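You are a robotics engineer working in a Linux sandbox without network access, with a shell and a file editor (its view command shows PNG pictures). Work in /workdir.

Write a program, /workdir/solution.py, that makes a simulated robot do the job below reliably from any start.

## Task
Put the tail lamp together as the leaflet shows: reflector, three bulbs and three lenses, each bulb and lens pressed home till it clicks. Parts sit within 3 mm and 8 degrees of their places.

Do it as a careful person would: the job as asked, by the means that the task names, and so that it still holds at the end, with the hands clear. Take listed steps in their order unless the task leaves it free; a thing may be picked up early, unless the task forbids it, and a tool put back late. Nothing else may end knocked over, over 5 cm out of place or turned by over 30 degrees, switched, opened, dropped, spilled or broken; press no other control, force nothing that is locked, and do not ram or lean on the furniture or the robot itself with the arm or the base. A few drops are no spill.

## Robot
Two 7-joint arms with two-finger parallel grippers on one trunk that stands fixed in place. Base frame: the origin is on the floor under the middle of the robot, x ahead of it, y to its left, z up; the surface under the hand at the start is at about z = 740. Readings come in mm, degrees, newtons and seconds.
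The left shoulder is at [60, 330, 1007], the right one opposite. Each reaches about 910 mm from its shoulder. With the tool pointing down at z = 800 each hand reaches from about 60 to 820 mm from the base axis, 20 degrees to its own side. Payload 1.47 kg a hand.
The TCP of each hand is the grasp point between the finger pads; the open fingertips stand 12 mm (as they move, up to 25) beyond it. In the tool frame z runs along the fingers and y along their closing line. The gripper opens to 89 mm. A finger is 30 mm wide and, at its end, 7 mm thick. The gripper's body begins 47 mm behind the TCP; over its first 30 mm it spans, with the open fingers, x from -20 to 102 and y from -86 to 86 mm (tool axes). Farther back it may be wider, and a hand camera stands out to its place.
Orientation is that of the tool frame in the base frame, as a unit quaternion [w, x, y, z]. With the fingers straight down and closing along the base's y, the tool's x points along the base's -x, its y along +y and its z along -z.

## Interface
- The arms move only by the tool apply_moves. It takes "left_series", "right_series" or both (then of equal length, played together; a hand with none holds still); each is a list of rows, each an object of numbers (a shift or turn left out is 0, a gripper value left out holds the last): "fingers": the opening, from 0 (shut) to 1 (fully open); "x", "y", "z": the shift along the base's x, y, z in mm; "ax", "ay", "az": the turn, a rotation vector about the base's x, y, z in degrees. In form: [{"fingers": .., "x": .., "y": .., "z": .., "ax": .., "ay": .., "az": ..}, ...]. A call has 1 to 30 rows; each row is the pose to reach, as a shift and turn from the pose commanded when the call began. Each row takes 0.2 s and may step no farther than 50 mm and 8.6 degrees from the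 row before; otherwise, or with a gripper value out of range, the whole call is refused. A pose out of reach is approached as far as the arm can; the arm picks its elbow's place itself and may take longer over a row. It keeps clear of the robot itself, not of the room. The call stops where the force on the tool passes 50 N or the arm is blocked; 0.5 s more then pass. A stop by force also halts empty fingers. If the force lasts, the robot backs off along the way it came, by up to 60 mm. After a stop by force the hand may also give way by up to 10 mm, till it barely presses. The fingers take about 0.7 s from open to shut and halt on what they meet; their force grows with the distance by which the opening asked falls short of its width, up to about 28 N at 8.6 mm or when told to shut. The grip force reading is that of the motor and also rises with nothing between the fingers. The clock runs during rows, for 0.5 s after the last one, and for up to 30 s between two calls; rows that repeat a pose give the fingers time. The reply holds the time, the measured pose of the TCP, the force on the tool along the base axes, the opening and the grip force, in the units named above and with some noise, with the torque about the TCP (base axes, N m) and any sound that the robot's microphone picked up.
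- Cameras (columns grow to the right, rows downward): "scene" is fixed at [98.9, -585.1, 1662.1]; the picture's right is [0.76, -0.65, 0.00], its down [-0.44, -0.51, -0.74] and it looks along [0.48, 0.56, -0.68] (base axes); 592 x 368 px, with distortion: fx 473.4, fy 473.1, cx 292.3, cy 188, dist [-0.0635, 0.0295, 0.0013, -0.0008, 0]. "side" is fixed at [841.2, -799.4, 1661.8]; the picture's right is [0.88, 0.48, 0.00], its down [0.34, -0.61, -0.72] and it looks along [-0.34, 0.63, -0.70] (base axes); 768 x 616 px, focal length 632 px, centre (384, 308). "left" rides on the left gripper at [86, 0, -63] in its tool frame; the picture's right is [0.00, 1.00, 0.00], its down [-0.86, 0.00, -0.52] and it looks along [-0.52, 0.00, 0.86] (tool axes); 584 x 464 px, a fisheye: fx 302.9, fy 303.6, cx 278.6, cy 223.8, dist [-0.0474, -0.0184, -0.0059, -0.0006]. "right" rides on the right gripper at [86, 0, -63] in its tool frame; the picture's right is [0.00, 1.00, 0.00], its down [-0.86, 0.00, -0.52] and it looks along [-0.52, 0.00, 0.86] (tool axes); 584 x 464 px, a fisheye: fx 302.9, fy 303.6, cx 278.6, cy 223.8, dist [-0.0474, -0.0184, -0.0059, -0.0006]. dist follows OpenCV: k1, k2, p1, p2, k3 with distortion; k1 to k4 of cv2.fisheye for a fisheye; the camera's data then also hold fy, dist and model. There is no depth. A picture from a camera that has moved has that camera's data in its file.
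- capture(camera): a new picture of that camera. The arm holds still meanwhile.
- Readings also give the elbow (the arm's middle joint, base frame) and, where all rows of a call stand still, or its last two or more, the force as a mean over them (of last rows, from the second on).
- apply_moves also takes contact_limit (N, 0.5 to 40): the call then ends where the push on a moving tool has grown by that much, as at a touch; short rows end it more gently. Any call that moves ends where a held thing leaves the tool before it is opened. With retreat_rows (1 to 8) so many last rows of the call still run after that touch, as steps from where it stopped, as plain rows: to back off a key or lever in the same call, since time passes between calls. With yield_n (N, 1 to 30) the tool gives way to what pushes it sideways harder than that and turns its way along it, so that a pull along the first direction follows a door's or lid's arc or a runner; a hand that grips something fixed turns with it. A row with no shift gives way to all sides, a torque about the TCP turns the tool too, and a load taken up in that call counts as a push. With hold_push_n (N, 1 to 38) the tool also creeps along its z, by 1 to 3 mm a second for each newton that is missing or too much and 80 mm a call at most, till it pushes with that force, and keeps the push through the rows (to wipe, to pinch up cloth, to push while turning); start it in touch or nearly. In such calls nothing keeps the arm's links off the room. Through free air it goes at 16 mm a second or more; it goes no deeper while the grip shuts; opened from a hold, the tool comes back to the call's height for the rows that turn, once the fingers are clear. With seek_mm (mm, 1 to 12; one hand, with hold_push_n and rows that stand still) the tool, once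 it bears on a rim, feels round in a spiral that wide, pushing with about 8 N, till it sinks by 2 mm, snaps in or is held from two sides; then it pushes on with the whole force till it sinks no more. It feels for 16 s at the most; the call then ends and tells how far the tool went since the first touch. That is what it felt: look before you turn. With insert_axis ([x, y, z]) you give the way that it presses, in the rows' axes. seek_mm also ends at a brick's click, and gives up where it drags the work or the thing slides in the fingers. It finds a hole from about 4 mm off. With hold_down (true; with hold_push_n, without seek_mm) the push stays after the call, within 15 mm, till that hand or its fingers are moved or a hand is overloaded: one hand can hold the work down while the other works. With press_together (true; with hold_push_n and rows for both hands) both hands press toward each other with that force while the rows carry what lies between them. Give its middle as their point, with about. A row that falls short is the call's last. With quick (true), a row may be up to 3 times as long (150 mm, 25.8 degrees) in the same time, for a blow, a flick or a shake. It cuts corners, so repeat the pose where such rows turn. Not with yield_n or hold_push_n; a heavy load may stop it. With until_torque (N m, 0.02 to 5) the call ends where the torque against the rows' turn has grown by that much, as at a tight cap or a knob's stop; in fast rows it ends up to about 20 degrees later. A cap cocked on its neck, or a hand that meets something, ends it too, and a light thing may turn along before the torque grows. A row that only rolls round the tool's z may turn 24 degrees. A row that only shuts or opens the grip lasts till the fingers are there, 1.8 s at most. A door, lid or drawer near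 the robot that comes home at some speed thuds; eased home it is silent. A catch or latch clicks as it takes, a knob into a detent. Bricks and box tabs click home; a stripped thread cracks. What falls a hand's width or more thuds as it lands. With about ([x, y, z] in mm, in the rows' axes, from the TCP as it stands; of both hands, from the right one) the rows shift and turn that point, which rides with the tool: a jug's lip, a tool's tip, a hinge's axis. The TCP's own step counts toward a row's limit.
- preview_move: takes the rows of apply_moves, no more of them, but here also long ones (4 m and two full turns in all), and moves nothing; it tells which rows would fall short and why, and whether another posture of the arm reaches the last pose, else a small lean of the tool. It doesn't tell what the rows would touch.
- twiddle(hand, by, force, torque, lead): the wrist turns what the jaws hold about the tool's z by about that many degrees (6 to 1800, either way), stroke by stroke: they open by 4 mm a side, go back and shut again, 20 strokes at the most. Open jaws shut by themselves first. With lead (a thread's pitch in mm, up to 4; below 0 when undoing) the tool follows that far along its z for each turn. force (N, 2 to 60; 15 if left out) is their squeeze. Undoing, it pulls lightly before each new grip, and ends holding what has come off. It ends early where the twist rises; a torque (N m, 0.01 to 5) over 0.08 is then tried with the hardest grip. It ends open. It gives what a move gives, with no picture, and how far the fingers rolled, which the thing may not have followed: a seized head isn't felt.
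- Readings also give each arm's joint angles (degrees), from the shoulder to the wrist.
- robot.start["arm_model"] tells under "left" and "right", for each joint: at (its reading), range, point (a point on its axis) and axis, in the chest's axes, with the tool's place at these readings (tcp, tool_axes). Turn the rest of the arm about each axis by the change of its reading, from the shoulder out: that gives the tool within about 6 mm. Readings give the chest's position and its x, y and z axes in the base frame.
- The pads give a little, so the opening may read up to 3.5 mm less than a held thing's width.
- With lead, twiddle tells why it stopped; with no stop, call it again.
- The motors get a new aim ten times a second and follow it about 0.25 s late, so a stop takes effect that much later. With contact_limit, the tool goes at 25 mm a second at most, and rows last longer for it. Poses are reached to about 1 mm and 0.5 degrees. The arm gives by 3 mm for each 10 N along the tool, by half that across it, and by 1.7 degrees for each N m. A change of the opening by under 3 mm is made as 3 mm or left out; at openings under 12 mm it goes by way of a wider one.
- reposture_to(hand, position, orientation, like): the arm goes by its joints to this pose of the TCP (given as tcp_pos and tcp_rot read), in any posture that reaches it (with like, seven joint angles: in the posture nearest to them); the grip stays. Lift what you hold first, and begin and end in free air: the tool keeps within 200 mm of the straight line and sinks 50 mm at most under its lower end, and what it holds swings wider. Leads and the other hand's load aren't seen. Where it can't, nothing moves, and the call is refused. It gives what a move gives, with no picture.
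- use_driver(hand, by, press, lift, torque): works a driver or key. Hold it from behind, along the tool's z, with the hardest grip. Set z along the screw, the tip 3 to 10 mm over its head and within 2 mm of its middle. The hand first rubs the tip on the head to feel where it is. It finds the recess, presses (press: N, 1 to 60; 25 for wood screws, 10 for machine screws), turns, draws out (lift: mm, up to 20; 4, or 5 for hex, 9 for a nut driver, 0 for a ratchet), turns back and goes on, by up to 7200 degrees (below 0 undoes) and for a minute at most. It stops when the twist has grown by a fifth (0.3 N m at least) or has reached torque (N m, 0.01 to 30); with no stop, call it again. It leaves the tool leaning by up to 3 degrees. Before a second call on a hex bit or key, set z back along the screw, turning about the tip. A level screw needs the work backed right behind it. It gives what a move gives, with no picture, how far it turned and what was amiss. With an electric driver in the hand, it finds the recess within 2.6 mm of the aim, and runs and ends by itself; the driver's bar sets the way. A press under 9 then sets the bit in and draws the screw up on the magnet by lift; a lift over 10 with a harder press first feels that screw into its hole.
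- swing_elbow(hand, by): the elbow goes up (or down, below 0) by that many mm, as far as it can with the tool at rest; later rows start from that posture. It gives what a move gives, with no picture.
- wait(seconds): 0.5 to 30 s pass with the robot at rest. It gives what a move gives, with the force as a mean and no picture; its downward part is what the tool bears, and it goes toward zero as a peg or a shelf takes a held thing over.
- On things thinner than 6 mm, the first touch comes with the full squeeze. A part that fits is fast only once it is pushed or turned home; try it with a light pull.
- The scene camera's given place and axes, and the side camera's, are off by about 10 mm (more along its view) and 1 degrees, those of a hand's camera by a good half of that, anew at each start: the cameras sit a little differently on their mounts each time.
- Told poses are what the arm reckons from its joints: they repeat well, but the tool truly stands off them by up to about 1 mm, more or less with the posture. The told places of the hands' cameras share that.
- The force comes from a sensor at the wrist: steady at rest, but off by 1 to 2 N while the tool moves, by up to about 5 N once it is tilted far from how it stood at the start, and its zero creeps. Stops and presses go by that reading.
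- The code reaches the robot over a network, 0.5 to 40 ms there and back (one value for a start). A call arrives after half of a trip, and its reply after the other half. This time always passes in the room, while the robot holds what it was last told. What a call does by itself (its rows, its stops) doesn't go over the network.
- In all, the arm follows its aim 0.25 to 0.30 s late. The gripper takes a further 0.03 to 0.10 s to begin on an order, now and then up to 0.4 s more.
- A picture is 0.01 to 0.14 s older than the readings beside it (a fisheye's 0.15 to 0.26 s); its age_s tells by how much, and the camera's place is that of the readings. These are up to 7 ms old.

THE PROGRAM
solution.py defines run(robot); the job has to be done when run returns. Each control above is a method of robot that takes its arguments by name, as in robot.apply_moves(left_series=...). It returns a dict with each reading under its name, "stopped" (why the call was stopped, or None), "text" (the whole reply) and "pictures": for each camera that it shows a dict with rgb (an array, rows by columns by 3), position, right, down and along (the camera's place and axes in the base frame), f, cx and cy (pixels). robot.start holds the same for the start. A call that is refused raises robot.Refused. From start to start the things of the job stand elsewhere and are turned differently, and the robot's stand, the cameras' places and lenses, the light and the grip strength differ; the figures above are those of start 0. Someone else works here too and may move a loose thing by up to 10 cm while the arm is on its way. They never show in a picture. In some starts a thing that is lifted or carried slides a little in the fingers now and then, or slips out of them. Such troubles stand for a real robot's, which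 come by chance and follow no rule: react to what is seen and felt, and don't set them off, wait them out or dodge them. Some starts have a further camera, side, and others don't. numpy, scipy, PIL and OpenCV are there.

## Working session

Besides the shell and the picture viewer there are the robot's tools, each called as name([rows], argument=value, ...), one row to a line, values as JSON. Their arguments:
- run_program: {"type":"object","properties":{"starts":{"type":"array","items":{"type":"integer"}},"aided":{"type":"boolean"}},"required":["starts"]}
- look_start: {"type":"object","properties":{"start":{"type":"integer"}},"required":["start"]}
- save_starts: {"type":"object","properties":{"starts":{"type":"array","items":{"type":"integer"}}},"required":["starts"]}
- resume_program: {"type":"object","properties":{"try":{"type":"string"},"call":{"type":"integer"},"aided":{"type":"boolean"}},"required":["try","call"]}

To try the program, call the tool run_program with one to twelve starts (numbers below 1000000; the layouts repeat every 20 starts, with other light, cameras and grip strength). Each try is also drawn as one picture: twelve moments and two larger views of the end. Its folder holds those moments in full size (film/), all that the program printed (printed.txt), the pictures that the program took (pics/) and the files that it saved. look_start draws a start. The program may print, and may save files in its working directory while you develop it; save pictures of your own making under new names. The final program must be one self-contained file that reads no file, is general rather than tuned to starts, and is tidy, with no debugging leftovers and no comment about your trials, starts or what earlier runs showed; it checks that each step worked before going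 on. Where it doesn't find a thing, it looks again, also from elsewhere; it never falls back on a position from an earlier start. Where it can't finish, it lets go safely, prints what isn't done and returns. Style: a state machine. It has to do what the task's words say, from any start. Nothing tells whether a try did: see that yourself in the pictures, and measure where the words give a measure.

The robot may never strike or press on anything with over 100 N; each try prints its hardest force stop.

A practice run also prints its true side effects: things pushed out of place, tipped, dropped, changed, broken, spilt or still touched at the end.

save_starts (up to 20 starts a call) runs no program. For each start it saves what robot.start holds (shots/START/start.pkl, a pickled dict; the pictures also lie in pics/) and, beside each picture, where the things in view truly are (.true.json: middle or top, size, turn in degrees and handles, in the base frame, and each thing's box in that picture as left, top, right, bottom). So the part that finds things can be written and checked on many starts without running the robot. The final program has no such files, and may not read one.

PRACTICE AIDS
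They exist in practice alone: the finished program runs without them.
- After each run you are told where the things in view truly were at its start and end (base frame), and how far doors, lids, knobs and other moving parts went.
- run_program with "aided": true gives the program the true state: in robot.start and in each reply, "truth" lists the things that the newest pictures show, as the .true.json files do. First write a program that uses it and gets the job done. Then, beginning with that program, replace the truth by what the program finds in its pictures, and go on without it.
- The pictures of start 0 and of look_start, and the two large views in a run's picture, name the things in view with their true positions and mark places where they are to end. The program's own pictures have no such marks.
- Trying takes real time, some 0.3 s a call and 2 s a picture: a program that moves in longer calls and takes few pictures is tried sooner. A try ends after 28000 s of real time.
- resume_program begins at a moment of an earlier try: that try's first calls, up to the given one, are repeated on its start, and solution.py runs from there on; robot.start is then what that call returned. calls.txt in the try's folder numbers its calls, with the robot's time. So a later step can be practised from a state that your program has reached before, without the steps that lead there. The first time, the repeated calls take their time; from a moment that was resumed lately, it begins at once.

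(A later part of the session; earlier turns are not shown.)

```bash
cd /workdir && cat src/f_hand.py src/g_plan.py; cat dev/lib.py; cat dev/t30.py dev/t29.py dev/t28.py
```

```text
# ---------------------------------------------------------------- the arms

UPPER_ARM, FOREARM = 297.7, 351.2


class Trouble(Exception):
    """A step did not go as planned."""


class Hand:
    """One arm: its readings, what it can reach, and how it moves."""

    def __init__(self, robot, side):
        self.robot, self.side = robot, side
        self.sign = 1 if side == "left" else -1
        start = robot.start
        shoulder = start["arm_model"][side]["point"][0]
        self.shoulder = np.array(start["chest position"]) + shoulder @ np.array(start["chest axes"])
        self.mount = np.zeros(6)
        self.bench = self.load = None
        self.bounds, self.mishaps = [], []
        self.parked = False
        self.clicks = 0
        self.picture = start["pictures"][side]
        twist = 180 + self.sign * start[side + "_joint angles"][6]
        self.pose = np.array([0, 0, 0, twist + bearing(start[side + "_tcp_pos"] - self.shoulder), 0])
        self.read(start)
        self.wish, self.aim, self.aim_axes = self.pose, self.pose, self.axes

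    def read(self, reply):
        value = lambda name: np.array(reply[f"{self.side}_{name}"], float)
        self.position, self.force, self.opening = value("tcp_pos"), value("force"), float(value("width"))
        self.joints = value("joint angles")
        self.axes = Rotation.from_quat(np.roll(value("tcp_rot"), -1)).as_matrix()
        yaw = self.pose[3] + wrap(bearing(self.axes[:, 1]) - 90 - self.pose[3])
        self.pose = np.array([*self.position, yaw, np.degrees(np.arctan2(-self.axes[2, 0], -self.axes[2, 2]))])
        self.stopped = reply.get("stopped")
        self.clicks += "snap" in str(reply.get("heard"))

    def view(self):
        """A picture, taken once the arm has come to rest."""
        self.read(self.robot.wait(seconds=0.5))
        self.picture = self.robot.capture(camera=self.side)["pictures"][self.side]
        return View(self.picture, self.position, self.axes, self.opening, self.mount, self.bench)

    def posture(self, poses):
        """With the elbow straight up: the wrist's distance, its forward bend, the tool's twist, the joints."""
        tool = tool_axes(poses)
        along = tool[..., 2]
        forearm = flange = poses[..., :3] - 247 * along - self.shoulder
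        outward = 0
        for _ in range(7):
            outward = unit(0.5 * outward + unit(forearm - along * dot(forearm, along)[..., None]))
            wrist = flange - 76 * outward
            stretch = np.linalg.norm(wrist, axis=-1)
            slope, heading = np.degrees(np.arcsin(wrist[..., 2] / stretch)), bearing(wrist)
            rise = slope - triangle_angle(stretch, FOREARM, UPPER_ARM) - 12.75
            forearm_axes = frame(heading, rise)
            forearm = forearm_axes[..., 0]
        lean = 79.85 - slope - triangle_angle(stretch, UPPER_ARM, FOREARM)
        ahead, aside, above = (dot(along, forearm_axes[..., k]) for k in range(3))
        twist = np.degrees(np.arctan2(-dot(outward, tool[..., 1]), -dot(outward, tool[..., 0])))
        twist = poses[..., 3] - heading + wrap(twist - poses[..., 3] + heading)
        joints = np.stack([-self.sign * heading, lean, 0 * lean, 90 - rise - lean,
                           -self.sign * np.degrees(np.arctan2(aside, -above)), np.degrees(np.arccos(ahead)),
                           self.sign * (twist - 180)], -1)
        return stretch, np.degrees(np.arcsin(-above)), twist, joints

    def forward(self, joints):
        """The tool's positions and axes at these rows of joint angles."""
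        model = self.robot.start["arm_model"][self.side]
        positions, axes = np.array(model["tcp"]), np.array(model["tool_axes"]).T
        for k in range(6, -1, -1):
            turn = Rotation.from_rotvec(np.outer(joints[:, k] - model["at"][k], model["axis"][k]), degrees=True)
            positions, axes = turn.apply(positions - model["point"][k]) + model["point"][k], turn.as_matrix() @ axes
        return positions - model["point"][0] + self.shoulder, axes

    def ease(self, poses):
        """How far these poses are from the arm's limits, in mm or half degrees; below 0 is beyond them."""
        stretch, bend, twist, _ = self.posture(poses)
        return np.minimum.reduce([638 - stretch, stretch - 240, 2 * (bend - 12), 2 * (166 - np.abs(twist - 180))])

    def dislike(self, poses):
        """How much these poses are like ones at which something has gone wrong."""
        cost = np.zeros(len(poses))
        for pose in self.mishaps:
            cost += 8 * np.exp(-((poses - pose) ** 2 @ [1 / 40 ** 2, 1 / 40 ** 2, 0, 1 / 25 ** 2, 1 / 12 ** 2]))
        return cost

    def resting_place(self, bench):
        """Where the hand waits: drawn back and to its own side."""
        away = bearing(bench[:3] - self.shoulder) + (22 if self.sign > 0 else -45)
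        twist = 35 if self.posture(self.pose)[2] < 180 else 325
        return np.r_[(self.shoulder + 340 * level(away))[:2], bench[2] + 210, away + twist, 0]

    def unwound(self, poses):
        """The same poses, with the yaws counted so that the last joint stays in its range."""
        poses = poses.copy()
        poses[..., 3] -= 360 * np.floor(self.posture(poses)[2] / 360)
        return poses

    def raised(self, pose, lift):
        """The way straight up from a pose; it bends toward the shoulder where the arm is too short."""
        poses = np.vstack([pose, line(pose, pose + [0, 0, lift, 0, 0], 20.0)])
        for _ in range(4):
            excess = np.maximum(self.posture(poses)[0] - 638, 0)
            poses[1:, :3] -= excess[1:, None] * level(bearing(pose[:3] - self.shoulder))
        return poses

    def shape(self):
        points = hand_shape(self.opening)
        return points if self.load is None else np.vstack([points, self.load.surface()])

    def held(self):
        return self.load.carried_by(self.position, self.axes)

    def pose_for(self, goal):
        """The pose that brings the held part to a goal."""
        return regrasp(self.aim, self.load.carried_by(self.aim[:3], tool_axes(self.aim)), goal)

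    def take_in(self, reply, aim, may_touch=False):
        """Note the reply to a move and the pose from which the next rows will count."""
        self.parked = False
        self.pose = aim
        self.read(reply)
        self.aim, self.aim_axes = (self.pose, self.axes) if self.stopped else (aim, tool_axes(aim))
        if self.load is not None and self.opening < 0.6 * self.load.kind.width:
            name, self.load = self.load.kind.name, None
            raise Trouble(f"the {name} slipped out of the fingers")
        if self.stopped and not may_touch:
            raise Trouble(f"the {self.side} hand was stopped on its way")

    def follow(self, path, **options):
        """Go through these poses, one a row, and come to rest at the last."""
        path, self.wish = np.vstack([path, path[-1]]), path[-1]
        for piece in np.array_split(path, -(-len(path) // 30)):
            turns = Rotation.from_matrix(tool_axes(piece) @ self.aim_axes.T).as_rotvec(degrees=True)
            rows = [dict(zip(("x", "y", "z", "ax", "ay", "az"), row))
                    for row in np.c_[piece[:, :3] - self.aim[:3], turns].tolist()]
            self.take_in(self.robot.apply_moves(**{self.side + "_series": rows}, **options), piece[-1], bool(options))
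            if self.stopped:
                return

    def move(self, goal, step=15.0):
        """A straight move through free air, made up once for the play in the joints."""
        self.follow(line(self.aim, goal, step))
        miss = goal[:3] - self.position
        if np.linalg.norm(miss) > 8:
            raise Trouble(f"the {self.side} hand doesn't get there")
        if np.linalg.norm(miss[:2]) > 1:
            self.nudge(0.7 * miss)

    def sink(self, depth, limit, step):
        """Go straight down, slowly, till the hand touches something; returns whether it did."""
        self.follow(line(self.aim, self.aim - [0, 0, depth, 0, 0], step), contact_limit=limit)
        return bool(self.stopped)

    def nudge(self, shift, twist=0.0):
        """A small step of the aim, also in touch; the twist is about the upright through the held part."""
        arm = self.position - self.held().foot if twist else np.zeros(3)
        self.follow(np.tile(self.aim + [*(shift + frame(twist) @ arm - arm), twist, 0], (2, 1)))

    def rise(self, lift):
        self.follow(self.raised(self.pose, lift)[1:])

    def relax(self):
        """Stop pushing: aim at where the hand is."""
        self.follow(line(self.aim, self.pose, 8.0))

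    def swing_to(self, goal):
        """Go by the joints to a pose in free air, with the elbow straight up."""
        self.wish = goal
        orientation = np.roll(Rotation.from_matrix(tool_axes(goal)).as_quat(), 1)
        self.take_in(self.robot.reposture_to(hand=self.side, position=goal[:3].tolist(), orientation=orientation.tolist(),
                                             like=self.posture(goal)[3].tolist()), goal)

    def travel(self, goal, obstacles):
        """Up, across and down to a pose, no higher than the obstacles ask for."""
        shape, routes, self.wish = self.shape(), [], goal
        obstacles = obstacles + [Block(goal, TABLE_Z + 35, (3000, 3000))]
        for height in min(self.pose[2], goal[2]) + np.arange(0, 300, 20):
            up, down = (self.raised(pose, max(0, height - pose[2])) for pose in (self.pose, goal))
            first = self.joints + self.posture(up[-1])[3] - self.posture(self.pose)[3]
            positions, axes = self.forward(np.linspace(first, self.posture(down[-1])[3], 25))
            clearance = distance_to(obstacles, shape @ np.swapaxes(axes, 1, 2) + positions[:, None]).min()
            routes.append((min(clearance, 25), up, down[::-1]))
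            if clearance > 25:
                break
        clearance, up, down = max(routes, key=lambda route: route[0])
        if clearance < 5:
            raise Trouble(f"the {self.side} hand has no free way")
        if up[-1, 2] > up[0, 2] + 1:
            self.follow(up[1:])
        self.swing_to(down[0])
        if down[0, 2] > goal[2] + 1:
            self.follow(down[1:])

    def open_to(self, width):
        rows = [{"fingers": float(np.clip(width / FULL_OPENING, 0, 1))}]
        self.read(self.robot.apply_moves(**{self.side + "_series": rows}))

    def viewpoints(self, target, spots, obstacles, elevations, distances, margin):
        """The poses, clear of the obstacles, from which the camera sees these spots round a target.

        Each comes with its bearing, elevation, distance and the tool's yaw off that bearing.
        """
        sights = grid(np.arange(0, 360, 12), elevations, distances, (-24, 0, 24), np.arange(-40, 41, 10))
        eyes = target - sights[:, 2:3] * frame(sights[:, 0], -sights[:, 1])[..., 0]
        poses = np.c_[eyes, sights[:, 0] + sights[:, 3], sights[:, 4]]
        poses[:, :3] -= tool_axes(poses) @ CAMERA_AT
        poses = self.unwound(poses)
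        own = View(self.picture, np.zeros(3), np.eye(3), FULL_OPENING, self.mount)
        good = (self.ease(poses) > 4) & own.sees((spots - poses[:, None, :3]) @ tool_axes(poses)).all(1)
        good[good] = in_sight(eyes[good, None], spots, obstacles).all(1)
        good[good] = distance_to(obstacles + self.bounds, from_tool(poses[good], hand_shape(FULL_OPENING))).min(1) > margin
        return poses[good], sights[good, :4]


def line(start, goal, step):
    """The poses after start up to goal, at most this many mm and 7 degrees apart."""
    change = goal - start
    count = int(np.ceil(max(np.linalg.norm(change[:3]) / step, np.linalg.norm(change[3:]) / 7, 1)))
    return start + np.arange(1, count + 1)[:, None] / count * change
# ---------------------------------------------------------------- choosing a grasp

FINGER_ROOMS = (12.0, 7.0)
HOVER = 30.0
PAD_OVER_TABLE = 1.5


@dataclass
class Grips:
    """Tool poses at which the pads close on this width of a part, and how unwelcome each is."""
    poses: np.ndarray
    width: float
    costs: np.ndarray


@dataclass
class Transfer:
    """How a hand takes a part to a goal: a step's place on the lamp or, with no step, one on the table."""
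    hand: Hand
    part: Part
    goal: Part
    pick: np.ndarray
    place: np.ndarray
    width: float
    opening: float
    merit: float
    step: tuple = None


def pad_poses(points, yaws, pitches, across, width):
    """Poses with the pads' lowest corner as high as these points, which lie so far across the pads."""
    slant = np.sin(np.radians(pitches))
    poses = np.c_[points + np.outer(PAD_HALF_WIDTH * np.abs(slant) - across * slant, UP), yaws, pitches]
    axes = tool_axes(poses)
    poses[:, :3] -= across[:, None] * axes[..., 0] + tip_reach(width) * axes[..., 2]
    return poses


def pitch_costs(pitches):
    return 0.15 * np.abs(pitches) + 0.002 * pitches ** 2


def upright_grips(part):
    """Grips of a standing part, as low as its place on the lamp allows."""
    kind = part.kind
    turns, pitches, aside = grid(np.arange(0, 360, 180 if kind.boxy else 7.5), np.arange(-40, 41, 5), (0, -7, 7)).T
    across = np.clip(pitches / 3 + aside, -9, 9)
    poses = pad_poses(part.foot + kind.grip * UP, part.yaw + turns, pitches, across, kind.width)
    return [Grips(poses, kind.width, pitch_costs(pitches) + 0.4 * np.abs(aside))]


def righting_grips(bulb):
    """Grips of a lying bulb that lean toward its blade, so that the hand can stand it up on the table."""
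    pitches = np.array([30.0, 35, 40, 45, -45, -50, -55, -60])
    points = bulb.place(np.outer(PAD_HALF_WIDTH * np.cos(np.radians(pitches)) + 3.5, UP))
    points[:, 2] = bulb.surface()[:, 2].min() + PAD_OVER_TABLE
    poses = pad_poses(points, bulb.yaw + 180 * (pitches < 0), pitches, 0 * pitches, bulb.kind.width)
    return [Grips(poses, bulb.kind.width, 0.1 * np.abs(np.abs(pitches) - 45))]


def lifting_grips(bulb):
    """Grips of a lying bulb, across it, by its ends or in between, that only serve to lay it elsewhere."""
    kind, grips = bulb.kind, []
    point = np.r_[bulb.place(0.56 * kind.height * UP)[:2], bulb.surface()[:, 2].min() + PAD_OVER_TABLE]
    for askew in range(0, 91, 15):
        turns = np.unique(np.array([askew, -askew, 180 + askew, 180 - askew]) % 360)
        turns, pitches, across = grid(turns, np.arange(-40, 41, 10), (-11, -6, 0, 6, 11)).T
        poses = pad_poses(point, bulb.yaw + turns, pitches, across, kind.width)
        slant = np.sin(np.radians(pitches))
        deep = PAD_HALF_WIDTH * np.abs(slant) - across * slant < kind.radius - 4
        width = kind.width + (kind.height + 3 - kind.width) * min(1.0, 1.2 * np.sin(np.radians(askew)))
        costs = pitch_costs(pitches) + 0.3 * np.abs(across) + np.interp(askew, [0, 45, 90], [0, 9, 5])
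        grips.append(Grips(poses[deep], width, costs[deep]))
    return grips


def grip_merits(hand, poses, opening, part, support, others):
    """Room and ease of these poses round a part; minus infinity where one won't do."""
    ease = np.minimum(hand.ease(poses), hand.ease(poses + [0, 0, HOVER, 0, 0]))
    merits = np.full(len(poses), -np.inf)
    pads, body = (from_tool(poses[ease > 0], piece) for piece in hand_pieces(opening))
    others = others + hand.bounds
    near = [obstacle for obstacle in others if obstacle.distance(part.middle) < 110]
    room = np.minimum(distance_to(near, pads).min(1), distance_to(support + others + [part.block()], body).min(1) - 2)
    fits = (room > 1.5) & (distance_to(support, pads).min(1) > 1)
    merits[ease > 0] = np.where(fits, 1.5 * np.minimum(room, 8) + 0.3 * np.minimum(ease[ease > 0], 24), -np.inf)
    return merits - hand.dislike(poses)


def best_transfer(hand, part, grips, goals, lamp, others):
    """The best way for a hand to take a part by one of these grips to one of these goals, or None.

    The lamp's obstacles begin with the table; the pads may come close to the rest only at a goal on the lamp.
    """
    on_table = lamp[:1], lamp[1:] + others
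    at_goal = (lamp, others) if goals[0].foot[2] > TABLE_Z + BOARD_TOP else on_table
    best = None
    for room, grip in itertools.product(FINGER_ROOMS, grips):
        if best and best.merit > 4 and room < FINGER_ROOMS[0]:
            break
        opening, picks = grip.width + room, hand.unwound(grip.poses)
        costs = grip.costs + FINGER_ROOMS[0] - room
        at_pick = grip_merits(hand, picks, opening, part, *on_table)
        keep = np.argsort(costs - at_pick)[:np.isfinite(at_pick).sum()]
        if len(goals) > 4:
            keep = keep[np.unique(picks[keep, 4], return_index=True)[1]]
        for goal in goals if len(keep) else []:
            places = hand.unwound(regrasp(picks[keep], part, goal))
            at_place = grip_merits(hand, places, opening, goal, *at_goal)
            merits = np.minimum(at_pick[keep], at_place) + 0.2 * (at_pick[keep] + at_place) - costs[keep]
            merits -= 0.004 * np.abs(picks[keep, 3] - places[:, 3])
            k = merits.argmax()
            if merits[k] > (best.merit if best else -np.inf):
                best = Transfer(hand, part, goal, picks[keep[k]], places[k], grip.width, opening, merits[k])
    return best


def merit_of(transfer):
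    return transfer.merit if transfer else -100.0


def free_spots(bench, kind, obstacles, count):
    """Roomy points of the table near the lamp, well apart, in the bench's frame."""
    spots = grid(np.arange(-130, 101, 10), np.arange(-280, 311, 10), [0])
    room = distance_to(obstacles[1:], from_bench(bench, spots) + 8 * UP) - np.hypot(*kind.half) - kind.radius
    scores = np.where(room > 12, np.minimum(room, 60) - 0.02 * np.abs(spots[:, 1]) - 0.15 * np.abs(spots[:, 0] + 30), -np.inf)
    chosen = []
    while len(chosen) < count and np.isfinite(scores).any():
        chosen.append(spots[scores.argmax()])
        scores[np.linalg.norm(spots - chosen[-1], axis=1) < 70] = -np.inf
    return chosen
import glob,pickle,json,sys,time
for f in sorted(glob.glob('/workdir/src/*.py')): exec(compile(open(f).read(),f,'exec'))
FOUND=[]
def NOTE(*a): print('  #',*a)
def NOTE_FOUND(f): FOUND.append(f)
def start_view(d,h):
    q=d[h+'_tcp_rot']
    return View(d['pictures'][h],np.array(d[h+'_tcp_pos']),Rotation.from_quat([*q[1:],q[0]]).as_matrix(),d[h+'_width'],np.zeros(6))
def sheet(out,ims,cols,names=None):
    ims=[np.ascontiguousarray(np.clip(i if i.ndim==3 else np.dstack([i]*3),0,255).astype(np.uint8)[:,:,::-1]) for i in ims]
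    if names:
        for i,n in zip(ims,names): cv2.putText(i,str(n),(3,14),0,0.5,(0,255,255),1)
    H=max(i.shape[0] for i in ims);W=max(i.shape[1] for i in ims)
    ims=[cv2.copyMakeBorder(i,0,H-i.shape[0],0,W-i.shape[1],0) for i in ims]
    while len(ims)%cols: ims.append(ims[0]*0)
    cv2.imwrite(out,np.vstack([np.hstack(ims[i:i+cols]) for i in range(0,len(ims),cols)]))
def load(run):
    r=pickle.load(open(glob.glob(f'/workdir/runs/{run}*/record.pkl')[0] if '*' in run else f'/workdir/runs/{run}/record.pkl','rb')); V=[]
    for i,d in enumerate(r['views']):
        v=View(dict(d['picture'],rgb=cv2.imdecode(d['png'],1)),d['position'],d['axes'],d['opening'],d['mount'],r['benches'][d['side']])
        v.side,v.tag,v.truth,v.pose,v.number,v.load,v.picture=d['side'],d['tag'],d['truth'],d['pose'],i,d['load'],d['picture']; V.append(v)
    return V,r['benches']
def true_bench(s):
    s%=20
    if s in(3,13): return np.array([523.2,452.5,740,45])
    return np.array([690,{4:0,7:0,15:0,9:100}.get(s,50),740,0.])
np.set_printoptions(suppress=True,precision=2,linewidth=200)
SURVEYS=[r[14:] for r in sorted(glob.glob('/workdir/runs/011_*'))]+['012_start0','012_start1','012_start2','010_start0','010_start8','010_start13','009_start4']
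def survey(run):
    V,B=load(run); s=int(run.split('start')[1]); T={}
    for v in V[:20]:
        for t in v.truth or []: T[(t['name'],tuple(t['centre']))]=t
    V=V[:next((i for i,v in enumerate(V) if 'approach' in v.tag),len(V))]; V=[v for v in V if 'calibrate' in v.tag or 'survey' in v.tag]
    for v in V: v.open=v.unhidden()
    return V,B['left'],list(T.values()),s
NAMES={REFLECTOR:'reflector bowl',STOP_BULB:'stop lamp bulb',TAIL_LENS:'tail lamp lens',INDICATOR_BULB:'indicator bulb',INDICATOR_LENS:'indicator lens',HOLDER:'bulb holder'}
KINDS={n:k for k,n in NAMES.items()}
def true_part(t): k=KINDS[t['name']]; return Part(k,np.array([*t['centre'][:2],740.]),frame(t['yaw']))
def crop(v,p,size=240,edges=True,img=None,pad=1.35):
    pts,px,n=outline(v,p,64); c=(px.min(0)+px.max(0))/2; r=max((px.max(0)-px.min(0)).max()/2*pad,14); k=size/(2*r)
    M=np.array([[k,0,size/2-k*c[0]],[0,k,size/2-k*c[1]]]); im=cv2.warpAffine(v.rgb if img is None else np.dstack([np.clip(img,0,255).astype(np.uint8)]*3),M,(size,size),flags=cv2.INTER_CUBIC)
    off,sl=find_edges(p.kind.stain(v),px,n,4,p.kind is not REFLECTOR)
    for q,e,s in zip(px,px+off[:,None]*n,sl):
        cv2.circle(im,tuple((M@[*q,1]).round().astype(int).tolist()),1,(0,255,0),-1)
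        if edges and s>p.kind.depth/10: cv2.circle(im,tuple((M@[*e,1]).round().astype(int).tolist()),1,(0,120,255),-1)
    return im
OUT='/workdir/pics/v1.png'
def inspections(runs):
    """(run, kind, true part, views) for each inspection."""
    R=[]
    for run in runs:
        V,B=load(run); group=[]
        for i,v in enumerate(V):
            if 'inspect' in v.tag: group.append(v); continue
            if group:
                T=[t for w in V[i-len(group):i+1] for t in w.truth or [] if t['name'] in('stop lamp bulb','indicator bulb') and t['centre'][2]<770]
                if T and 'approach' in v.tag:
                    t=min(T,key=lambda t:np.linalg.norm(v.position[:2]-t['centre'][:2])); p=true_part(t); p.foot[2]=group[0].bench[2]
                    R.append((run,p.kind,p,group))
                group=[]
    return R
class Rb: pass
def offline_job(run, upto=None):
    """An Assembly that knows what the run's first survey showed."""
    V,B=load(run); s=int(run.split('start')[1])%20
    r=Rb(); r.start=pickle.load(open(f'/workdir/shots/{s}/start.pkl','rb')); j=Assembly(r)
    for h in j.hands:
        h.bench=B[h.side]; m=[v for v in V if v.side==h.side]
        if m: h.mount=m[0].mount
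    j.workers=[h for h in j.hands if h.bench is not None]; j.bench=j.workers[0].bench
    for h,o in zip(j.hands,j.hands[::-1]): h.bounds=work_bounds(j.bench)+[Block(o.resting_place(j.bench),2000,radius=60)]
    S=survey(run)[0]; j.fixtures=find_leaflet(S,j.bench)
    L=pickle.load(open('/workdir/dev/layouts.pkl','rb'))[s]
    j.parts=[true_part(t) for t in L if t['name'] in KINDS and t['name']!='bulb holder']+[Part(HOLDER,from_bench(true_bench(s),np.array([[-105,-170,0.]]))[0],frame(j.bench[3]+90))]
    return j,V
from lib import *
n=0
for path in sorted(sum([glob.glob(f'/workdir/runs/{r}*/record.pkl') for r in sys.argv[1:]],[])):
    run=path.split('/')[-2]; r=pickle.load(open(path,'rb'))
    for i,d in enumerate(r['views']):
        if not d['load'] or not d['truth'] or d['tag'].startswith('grip'): continue
        k=next(k for k in NAMES if k.name==d['load'][0]); p=Part(k,*d['load'][1:]).carried_by(d['position'],d['axes'])
        T=[t for t in d['truth'] if t['name']==NAMES[k]]
        if not T: continue
        t=min(T,key=lambda t:np.linalg.norm(p.middle-t['centre'])); e=(np.array(t['centre'])-p.middle)@d['axes']; y=wrap(t['yaw']-p.yaw,180)*k.keyed; n+=1
        if np.linalg.norm(e)>1.9 or abs(y)>7 or t['tilt']>2: print(run,i,k.name,'tool xyz',e.round(1),'yaw %.0f'%y,'tilt',t['tilt'],'pitch %.0f'%d['pose'][4])
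print(n)
from lib import *
# crops of the held part in the in-hand pictures, with truth
ims=[]
for spec in sys.argv[1:]:
    run,ns=spec.split(':'); V,B=load(run)
    for n in map(int,ns.split(',')):
        v=V[n]
        if v.load:
            k=next(k for k in NAMES if k.name==v.load[0]); p=Part(k,*v.load[1:]).carried_by(v.position,v.axes)
            ims.append(crop(v,p,320,False,pad=2.0))
            t=min([t for t in v.truth if t['name']==NAMES[k]],key=lambda t:np.linalg.norm(p.middle-t['centre']))
            print(spec,n,'true-belief',np.array(t['centre'])-p.middle,'yaw',wrap(t['yaw']-p.yaw,180).round(),'tilt',t['tilt'],v.pose)
        else: ims.append(cv2.resize(v.rgb,(403,320)))
sheet(OUT,ims,4)
from lib import *
# plans for the layouts, and for bulbs that lie about
def show(t): return 'NONE' if not t else '%s %s %s>%s %s open %.0f merit %.0f%s'%(t.part.kind.name,t.hand.side[0],t.pick[3:].round(),t.place[3:].round(),to_bench(j.bench,t.goal.middle)[:2].round(),t.opening,t.merit,' HOME' if t.step else ' lying' if t.goal.lying else '')
rng=np.random.default_rng(int(sys.argv[1]))
for run in sys.argv[2:]:
    j,V=offline_job(run); base=list(j.parts)
    for trial in range(4):
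        j.parts=list(base); old=[p for p in j.parts if p.kind.blade][rng.integers(3)]; j.parts.remove(old)
        a=rng.uniform(0,360); yaw=a+rng.choice([90,-90])+rng.normal()*25; f=old.foot.copy()
        for d in np.arange(0,rng.uniform(40,130),1):
            b=lying_bulb(old.kind,old.foot+d*level(a),yaw)
            if d>25 and (distance_to(j.obstacles()[1:],b.surface()).min()<1 or to_bench(j.bench,b.middle)[0]<-170): break
        gapd=distance_to(j.obstacles()[1:],b.surface()).min()
        if gapd<-1: continue
        j.parts.append(b); j.step=next(s for s in STEPS if s[0] is b.kind); j.part=b
        o='%s %s yaw %.0f gap %.0f: '%(run[4:],to_bench(j.bench,b.middle)[:2].round(),wrap(b.yaw-j.bench[3]),gapd); t0=time.time()
        for leg in range(5):
            t=j.way_on(j.part) or j.way_to_make_room(); o+='\n      '+show(t)+' %.0fs'%(time.time()-t0); t0=time.time()
            if not t or t.step: break
            j.parts.remove(t.part); j.parts.append(t.goal)
            if t.part is j.part: j.part=t.goal
        print(o,flush=True)
```

```bash
cd /workdir/dev && python3 t30.py 01 2>&1 | tail -30; grep -n "#\|>>" ../runs/018_start12/log.txt | sed -n 1,140p | cut -c1-200
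```

```text
012_start1 31 stop bulb tool xyz [-1.4 -1.  -1.2] yaw -1 tilt 0 pitch -15
012_start1 54 tail lens tool xyz [-0.4  0.3  6.1] yaw 0 tilt 0 pitch -5
012_start2 49 indicator bulb tool xyz [ 2.4  0.5 -0.1] yaw 0 tilt 0 pitch -5
012_start2 54 tail lens tool xyz [ 0.1 -0.3  5.6] yaw -0 tilt 0 pitch -5
013_start10 43 indicator bulb tool xyz [ 1.7  0.2 -1.2] yaw 2 tilt 0 pitch 0
013_start12 34 reflector tool xyz [ 1.4  0.5 -1.6] yaw -0 tilt 0 pitch 5
013_start12 64 indicator bulb tool xyz [-0.5  0.3  0.1] yaw 25 tilt 0 pitch 5
013_start14 59 tail lens tool xyz [ 0.2  0.3 10.6] yaw -0 tilt 1 pitch -5
013_start6 33 stop bulb tool xyz [ 1.4  0.8 -1.8] yaw 3 tilt 0 pitch -15
018_start10 31 stop bulb tool xyz [ 1.8  0.3 -1.4] yaw 1 tilt 0 pitch 10
018_start10 54 tail lens tool xyz [ 2.3  0.8 -0.4] yaw -0 tilt 0 pitch -5
018_start12 49 indicator bulb tool xyz [ 4.4  0.3 -1.8] yaw 1 tilt 2 pitch 5
018_start5 59 indicator lens tool xyz [ 2.   0.1 -0.1] yaw -0 tilt 0 pitch 0
98
1:>> find_lamp 0
5:>> calibrate_hands 3
25:   # calibrated [689.97  49.65 740.04   0.12] [ 1.12  1.74 -0.68 -0.12 -0.46 -0.76] 0.73
45:   # calibrated [690.84  49.12 739.75   0.04] [-1.46  1.66 10.9  -0.21  0.38 -0.38] 0.84
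46:>> survey 41
66:   # survey ('tail lens', array([581., 276., 765.]), 49, np.False_) ('indicator lens', array([ 764., -131.,  765.]), 0, np.False_) ('indicator lens', array([576.,  55., 765.]), 0, np.False_) ('bulb
67:>> choose 60
68:>> decide 60
69:   # plan reflector left [724.78 261.68 769.36  45.04   5.  ] [690.57  48.85 815.36  45.04   5.  ] 56.0 26.08 True
70:>> approach 60
75:   # sight reflector [0.06 0.35 0.  ] 0.0 0.72
76:>> reach 64
82:   # sight reflector [0.1  0.46 0.  ] 0.0 0.73
86:   # sight reflector [-0.42 -0.    0.  ] 0.0 0.61
87:>> grip 72
89:>> carry 73
94:>> seat 77
97:   # slide [ 0.    0.   -0.73] 0.58
101:   # touch (0, 0) 0.3 [0.46 0.03 0.3 ]
102:>> press 82
104:   # pressed reflector 0 [-1.5  0.5  3.3] 0.3 [0.56 0.03 0.3 ]
106:>> release 84
109:>> check 86
113:   # check [ 0.48 -0.11  0.  ] 0.92
114:>> choose 89
115:>> inspect 89
121:   # sight stop bulb [-1.37  0.19  0.29] 0.0 0.91
127:   # sight stop bulb [ 0.21 -0.75  0.29] 0.0 0.94
133:   # sight stop bulb [-0.54 -0.76  0.29] 0.0 0.91
139:   # sight stop bulb [ 0.02 -0.01  0.29] 0.0 0.91
140:   # inspected [ 691.71 -170.15  758.54] 36.04 4.04
141:>> decide 109
142:   # plan stop bulb right [ 690.64 -169.03  784.75  133.54  -15.  ] [688.43  49.44 831.75 187.62 -15.  ] 32.0 23.96 True
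143:>> approach 109
148:   # sight stop bulb [-0.04  0.22  0.  ] 0.0 1.0
149:>> reach 113
155:   # sight stop bulb [ 0.42 -0.15  0.  ] 0.0 1.0
159:   # sight stop bulb [-0.02  0.05  0.  ] 0.0 0.75
160:>> grip 121
162:>> carry 122
167:>> seat 126
170:   # slide [0.   0.   0.32] 0.88
174:   # touch (0, 0) 7.4 [-0.05  0.32  7.4 ]
177:   # leaned 7.3
179:   # twist 2 2.71
180:>> press 134
189:   # pressed stop bulb 1 [ 0.   0.2 16.1] 0.03 [0.52 0.35 0.03]
191:>> release 143
194:>> check 145
198:   # check [0.   0.23 0.  ] 0.91
199:>> choose 148
200:>> inspect 148
206:   # sight indicator bulb [-1.3  -0.78  0.  ] 0.0 0.77
212:   # sight indicator bulb [-1.89 -1.75  0.  ] 0.0 0.92
218:   # sight indicator bulb [-0.56  0.46  0.  ] 0.0 0.94
224:   # sight indicator bulb [0.26 1.27 0.  ] 0.0 0.72
225:   # inspected [618.53 143.34 755.25] -254.96 -1.96
226:>> decide 168
227:   # plan indicator bulb left [618.53 143.34 776.53 180.04   0.  ] [690.78 149.12 823.53 165.04  -0.  ] 26.8 26.82 True
228:>> approach 168
233:   # sight indicator bulb [-0.55 -0.13  0.  ] 0.0 0.89
234:>> reach 172
240:   # sight indicator bulb [-0.28  0.04  0.  ] 0.0 0.89
244:   # sight indicator bulb [0.16 0.01 0.  ] 0.0 0.86
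245:>> grip 180
247:>> carry 181
252:>> seat 185
255:   # slide [ 0.   0.  -0.5] 1.0
259:   # touch (0, 0) 3.8 [-0.7   0.32  3.8 ]
260:>> press 190
268:   # pressed indicator bulb 1 [-2.9  1.  16.8] -0.09 [-0.71  0.4  -0.09]
270:>> release 198
273:>> check 200
277:   # check [-0.34  0.09  0.  ] 0.92
278:>> choose 203
279:>> inspect 203
285:   # sight indicator bulb [ 0.08 -0.02  0.29] 0.0 0.58
291:   # sight indicator bulb [ 1.09 -0.28  0.29] 0.0 0.67
297:   # sight indicator bulb [-0.01  0.78  0.29] 0.0 0.78
303:   # sight indicator bulb [-0.51  0.58  0.29] 0.0 0.89
304:   # inspected [ 594.03 -246.52  755.54] -258.96 0.04
305:>> decide 223
306:   # plan indicator bulb right [ 593.58 -246.3   778.04  333.54    5.  ] [689.77 -50.05 825.04 322.62   5.  ] 26.8 26.04 True
307:>> approach 223
312:   # sight indicator bulb [ 0.22 -0.45  0.  ] 0.0 0.98
313:>> reach 227
319:   # sight indicator bulb [-0.29  0.14  0.  ] 0.0 0.94
323:   # sight indicator bulb [-0.   -0.23  0.  ] 0.0 0.86
324:>> grip 235
326:>> carry 236
331:>> seat 240
334:   # slide [ 0.   0.  -4.7] 0.75
338:   # touch (0, 0) 3.3 [0.38 0.04 3.3 ]
339:>> press 245
349:   # pressed indicator bulb 0 [-1.7 -1.1 23.5] 3.32 [1.15 0.49 3.32]
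351:>> recover 255
353:>> carry 256
357:>> set_down 259
361:   # touch (0, 0) -3.1 [-0.11 -0.21 -3.1 ]
364:>> release 264
367:>> check 266
371:   # check [-8.03  4.13  0.  ] 0.59
372:>> choose 269
373:>> inspect 269
378:   # sight indicator bulb [0.05 0.57 0.  ] 0.0 0.95
384:   # sight indicator bulb [0.72 0.4  0.  ] 0.0 0.81
390:   # sight indicator bulb [0.35 0.31 0.  ] 0.0 0.77
396:   # sight indicator bulb [ 0.44 -0.32  0.  ] 0.0 0.55
397:   # inspected [ 586.   -242.46  755.54] -79.96 -1.96
398:>> decide 288
399:   # plan indicator bulb right [ 586.08 -242.95  778.04  100.04    5.  ] [690.17 -50.85 825.04  90.12   5.  ] 26.8 26.04 True
400:>> approach 288
405:   # sight indicator bulb [ 0.2  -0.46  0.  ] 0.0 0.91
406:>> reach 292
412:   # sight indicator bulb [ 0.06 -0.1   0.  ] 0.0 0.95
416:   # sight indicator bulb [ 0.21 -0.29  0.  ] 0.0 0.83
417:>> grip 300
419:>> carry 301
424:>> seat 305
427:   # slide [ 0.    0.   -0.26] 0.85
431:   # touch (0, 0) 7.1 [-0.01 -0.19  7.1 ]
437:   # leaned 1.0
438:>> press 315
443:   # pressed indicator bulb 1 [-1.1 -0.5 14.1] 0.1 [-0.15 -0.41  0.1 ]
445:>> release 320
448:>> check 322
452:   # check [-0.1   0.27  0.  ] 0.81
453:>> choose 325
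454:>> decide 325
455:   # plan tail lens left [580.67 276.39 780.77  49.5   -5.  ] [690.84  49.35 820.77  90.04  -5.  ] 66.0 25.92 True
456:>> approach 325
461:   # sight tail lens [0.05 0.01 0.  ] 0.2 0.83
462:>> reach 329
468:   # sight tail lens [-0.21  0.26  0.  ] -0.07 0.83
472:   # sight tail lens [0.06 0.26 0.  ] 0.15 0.54
473:>> grip 337
475:>> carry 338
480:>> seat 342
483:   # slide [ 0.    0.   -0.62] 0.48
487:   # touch (0, 0) 4.6 [0.01 0.42 4.6 ]
```

```bash
cd /workdir/dev && sed -n 318,372p ../runs/018_start12/log.txt | cut -c1-230; python3 t29.py 018_start12:48,49,50,58 012_start1:54 013_start14:59 013_start12:64 012_start2:49
```

```text
232 capture 47
   # sight indicator bulb [-0.29  0.14  0.  ] 0.0 0.94
233 339.4 reach r [ 593.6 -246.9  777.8] F [ 0.1 -0.4  0.1] M [0.05 0.   0.02] w 26.9 j [   8   27    2  116   -6   34 -139] 
234 340.5 view/sight/aim_grasp/reach r [ 593.7 -246.9  777.9] F [ 0.1 -0.4  0.1] M [0.04 0.01 0.02] w 26.9 j [   8   27    2  116   -6   34 -139] 
235 capture 48
   # sight indicator bulb [-0.   -0.23  0.  ] 0.0 0.86
>> grip 235
236 341.5 open_to/grip r [ 593.6 -246.8  777.9] F [ 0.2 -0.4  0.2] M [0.06 0.02 0.02] w 14.7 j [   8   27    2  116   -6   34 -139] 
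>> carry 236
237 343.4 travel/carry r [ 593.6 -246.9  878.5] F [-0.1 -0.1 -0.2] M [ 0.01 -0.04  0.01] w 14.7 j [   7   16    3  112   -5   48 -140] 
238 345.1 swing_to/travel/carry r [690.  -50.  877.8] F [-0.1 -0.5 -0.5] M [ 0.06 -0.04  0.02] w 14.7 j [  25   49    0   61   -5   68 -116] 
239 346.3 travel/carry r [689.7 -49.7 847.4] F [ 0.  -0.4 -0.3] M [ 0.05 -0.01  0.02] w 14.7 j [  25   50    0   63   -5   64 -115] 
240 347.3 move/carry r [690.  -49.6 847.1] F [ 0.3 -0.5  0. ] M [0.07 0.04 0.02] w 14.7 j [  25   50    0   63   -5   64 -115] 
>> seat 240
241 348.3 view/seat r [690.  -49.6 847. ] F [ 0.4 -0.6 -0.1] M [0.08 0.04 0.02] w 14.7 j [  25   50    0   63   -5   64 -115] 
242 capture 49
   # slide [ 0.   0.  -4.7] 0.75
243 349.3 move/touch_down/seat r [690.  -49.6 847.1] F [ 0.3 -0.5  0. ] M [0.07 0.04 0.02] w 14.7 j [  25   50    0   63   -5   64 -115] 
244 350.5 sink/touch_down/seat r [689.8 -50.1 842.2] F [ 0.5 -0.3 -0.2] M [0.03 0.07 0.01] w 14.7 j [  25   50    0   64   -5   64 -115] 
245 352.8 sink/touch_down/seat r [690.1 -49.9 832.9] F [-0.1 -0.4  0.2] M [ 0.05 -0.03  0.01] w 14.7 j [  25   51    0   64   -6   63 -115] 
   # touch (0, 0) 3.3 [0.38 0.04 3.3 ]
>> press 245
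246 354.0 nudge/lean/press r [690.6 -49.6 832.9] F [-0.1 -0.4  2.5] M [0.03 0.03 0.01] w 14.7 j [  25   51    0   64   -6   63 -115] 
247 355.1 nudge/lean/press r [690.6 -49.9 832.9] F [-0.1 -0.5  5.6] M [0.05 0.02 0.02] w 14.7 j [  25   51    1   64   -5   62 -115] 
248 356.3 nudge/lean/press r [690.5 -49.9 832.9] F [ 0.2 -0.9  7.7] M [0.04 0.01 0.02] w 14.7 j [  25   51    0   65   -5   62 -115] 
249 357.4 nudge/lean/press r [690.5 -49.9 832.9] F [-1.6 -1.8 11.7] M [0.   0.11 0.02] w 14.7 j [  25   51    1   65   -5   62 -115] 
250 358.6 nudge/lean/press r [690.4 -49.9 832.9] F [-0.5 -1.2 13.4] M [0.02 0.06 0.01] w 14.7 j [  25   50    1   65   -5   62 -114] 
251 359.8 nudge/lean/press r [690.3 -50.  832.9] F [-1.4 -0.9 16.9] M [0.02 0.11 0.01] w 14.7 j [  25   50    1   66   -5   61 -115] 
252 360.9 nudge/lean/press r [690.2 -50.  832.9] F [-1.3 -1.5 18.7] M [0.02 0.06 0.03] w 14.7 j [  25   50    1   66   -5   61 -114] 
253 362.1 nudge/lean/press r [690.1 -50.1 832.9] F [-0.3 -1.1 21. ] M [0.04 0.05 0.03] w 14.7 j [  25   50    1   67   -6   60 -114] 
254 363.2 nudge/lean/press r [690.1 -50.1 832.9] F [-1.4 -1.6 23.5] M [0.01 0.11 0.03] w 14.7 j [  25   50    1   67   -6   60 -114] 
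   # pressed indicator bulb 0 [-1.7 -1.1 23.5] 3.32 [1.15 0.49 3.32]
255 364.6 relax/press r [689.5 -50.8 832.8] F [-0.2 -0.3 -0.1] M [ 0.05 -0.03  0.02] w 14.7 j [  25   51    1   65   -6   62 -114] 
>> recover 255
256 365.7 rise/recover r [689.1 -51.1 869.2] F [ 0.1 -0.6 -0.2] M [0.07 0.01 0.02] w 14.7 j [  25   49    1   62   -6   67 -114] 
>> carry 256
257 367.6 swing_to/travel/carry r [ 594.  -247.4  860.4] F [ 0.2 -0.5  0. ] M [0.05 0.02 0.01] w 14.3 j [   7   18    3  114   -5   45 -140] 
258 368.9 travel/carry r [ 593.3 -246.6  799.8] F [ 0.2 -0.5 -0.2] M [0.06 0.01 0.02] w 14.3 j [   7   24    2  116   -7   36 -138] 
259 369.9 move/carry r [ 594.  -246.8  804.4] F [ 0.1 -0.6  0. ] M [0.07 0.02 0.02] w 14.3 j [   7   24    3  116   -7   37 -139] 
>> set_down 259
260 370.8 move/touch_down/set_down r [ 593.9 -246.9  804.3] F [ 0.2 -0.4 -0.1] M [0.04 0.01 0.01] w 14.3 j [   7   24    3  116   -7   37 -139] 
261 372.6 sink/touch_down/set_down r [ 593.7 -246.9  786.7] F [ 0.  -0.5  0.1] M [0.06 0.   0.02] w 14.3 j [   7   26    2  116   -7   35 -138] 
262 374.3 sink/touch_down/set_down r [ 593.5 -247.   779.5] F [ 0.4 -0.2 -0.1] M [0.   0.05 0.01] w 14.3 j [   9   27    1  116   -6   34 -139] 
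   # touch (0, 0) -3.1 [-0.11 -0.21 -3.1 ]
263 375.9 sink/set_down r [ 593.6 -246.8  775.8] F [ 0.3 -0.4  0.1] M [ 0.06 -0.01  0.02] w 14.3 j [   9   27    1  116   -6   33 -139] 
264 376.9 relax/set_down r [ 593.6 -246.8  775.8] F [ 0.1 -0.4  0.1] M [0.04 0.   0.01] w 14.3 j [   9   27    1  116   -6   33 -139] 
>> release 264
265 377.8 open_to/release r [ 593.6 -246.8  775.8] F [ 0.2 -0.2 -0.2] M [0.02 0.02 0.01] w 26.2 j [   9   27    1  116   -6   33 -139] 
266 379.4 rise/release r [ 593.7 -246.6  845.7] F [ 0.1 -0.5  0. ] M [0.07 0.   0.01] w 26.2 j [   8   19    2  114   -6   43 -140] 
>> check 266
267 380.5 open_to/check r [ 593.7 -246.6  845.6] F [-0.1 -0.5 -0.1] M [ 0.05 -0.02  0.  ] w 88.9 j [   8   19    2  114   -6   43 -140] 
268 381.5 view/check r [ 593.7 -246.6  845.6] F [ 0.1 -0.6  0. ] M [0.07 0.   0.01] w 88.9 j [   8   19    2  114   -6   43 -140] 
269 capture 50
   # check [-8.03  4.13  0.  ] 0.59
>> choose 269
018_start12:48,49,50,58 49 true-belief [-3.41  2.96  1.36] yaw 1.0 tilt 2 [690.   -49.6  847.   322.76   5.11]
018_start12:48,49,50,58 58 true-belief [-0.1   0.59  0.26] yaw 2.0 tilt 0 [690.   -50.6  847.1   90.23   4.78]
012_start1:54 54 true-belief [-0.26 -0.12 -6.12] yaw 0.0 tilt 0 [690.2   50.4  873.2   89.93  -4.86]
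013_start14:59 59 true-belief [ -0.24  -1.08 -10.55] yaw -0.0 tilt 1 [690.2   49.9  878.9   90.    -4.95]
013_start12:64 64 true-belief [-0.32  0.53 -0.08] yaw 25.0 tilt 0 [689.2  -51.1  846.5   90.07   4.86]
012_start2:49 49 true-belief [-1.34 -2.    0.31] yaw 0.0 tilt 0 [689.6  149.7  841.7   67.48  -5.12]
```

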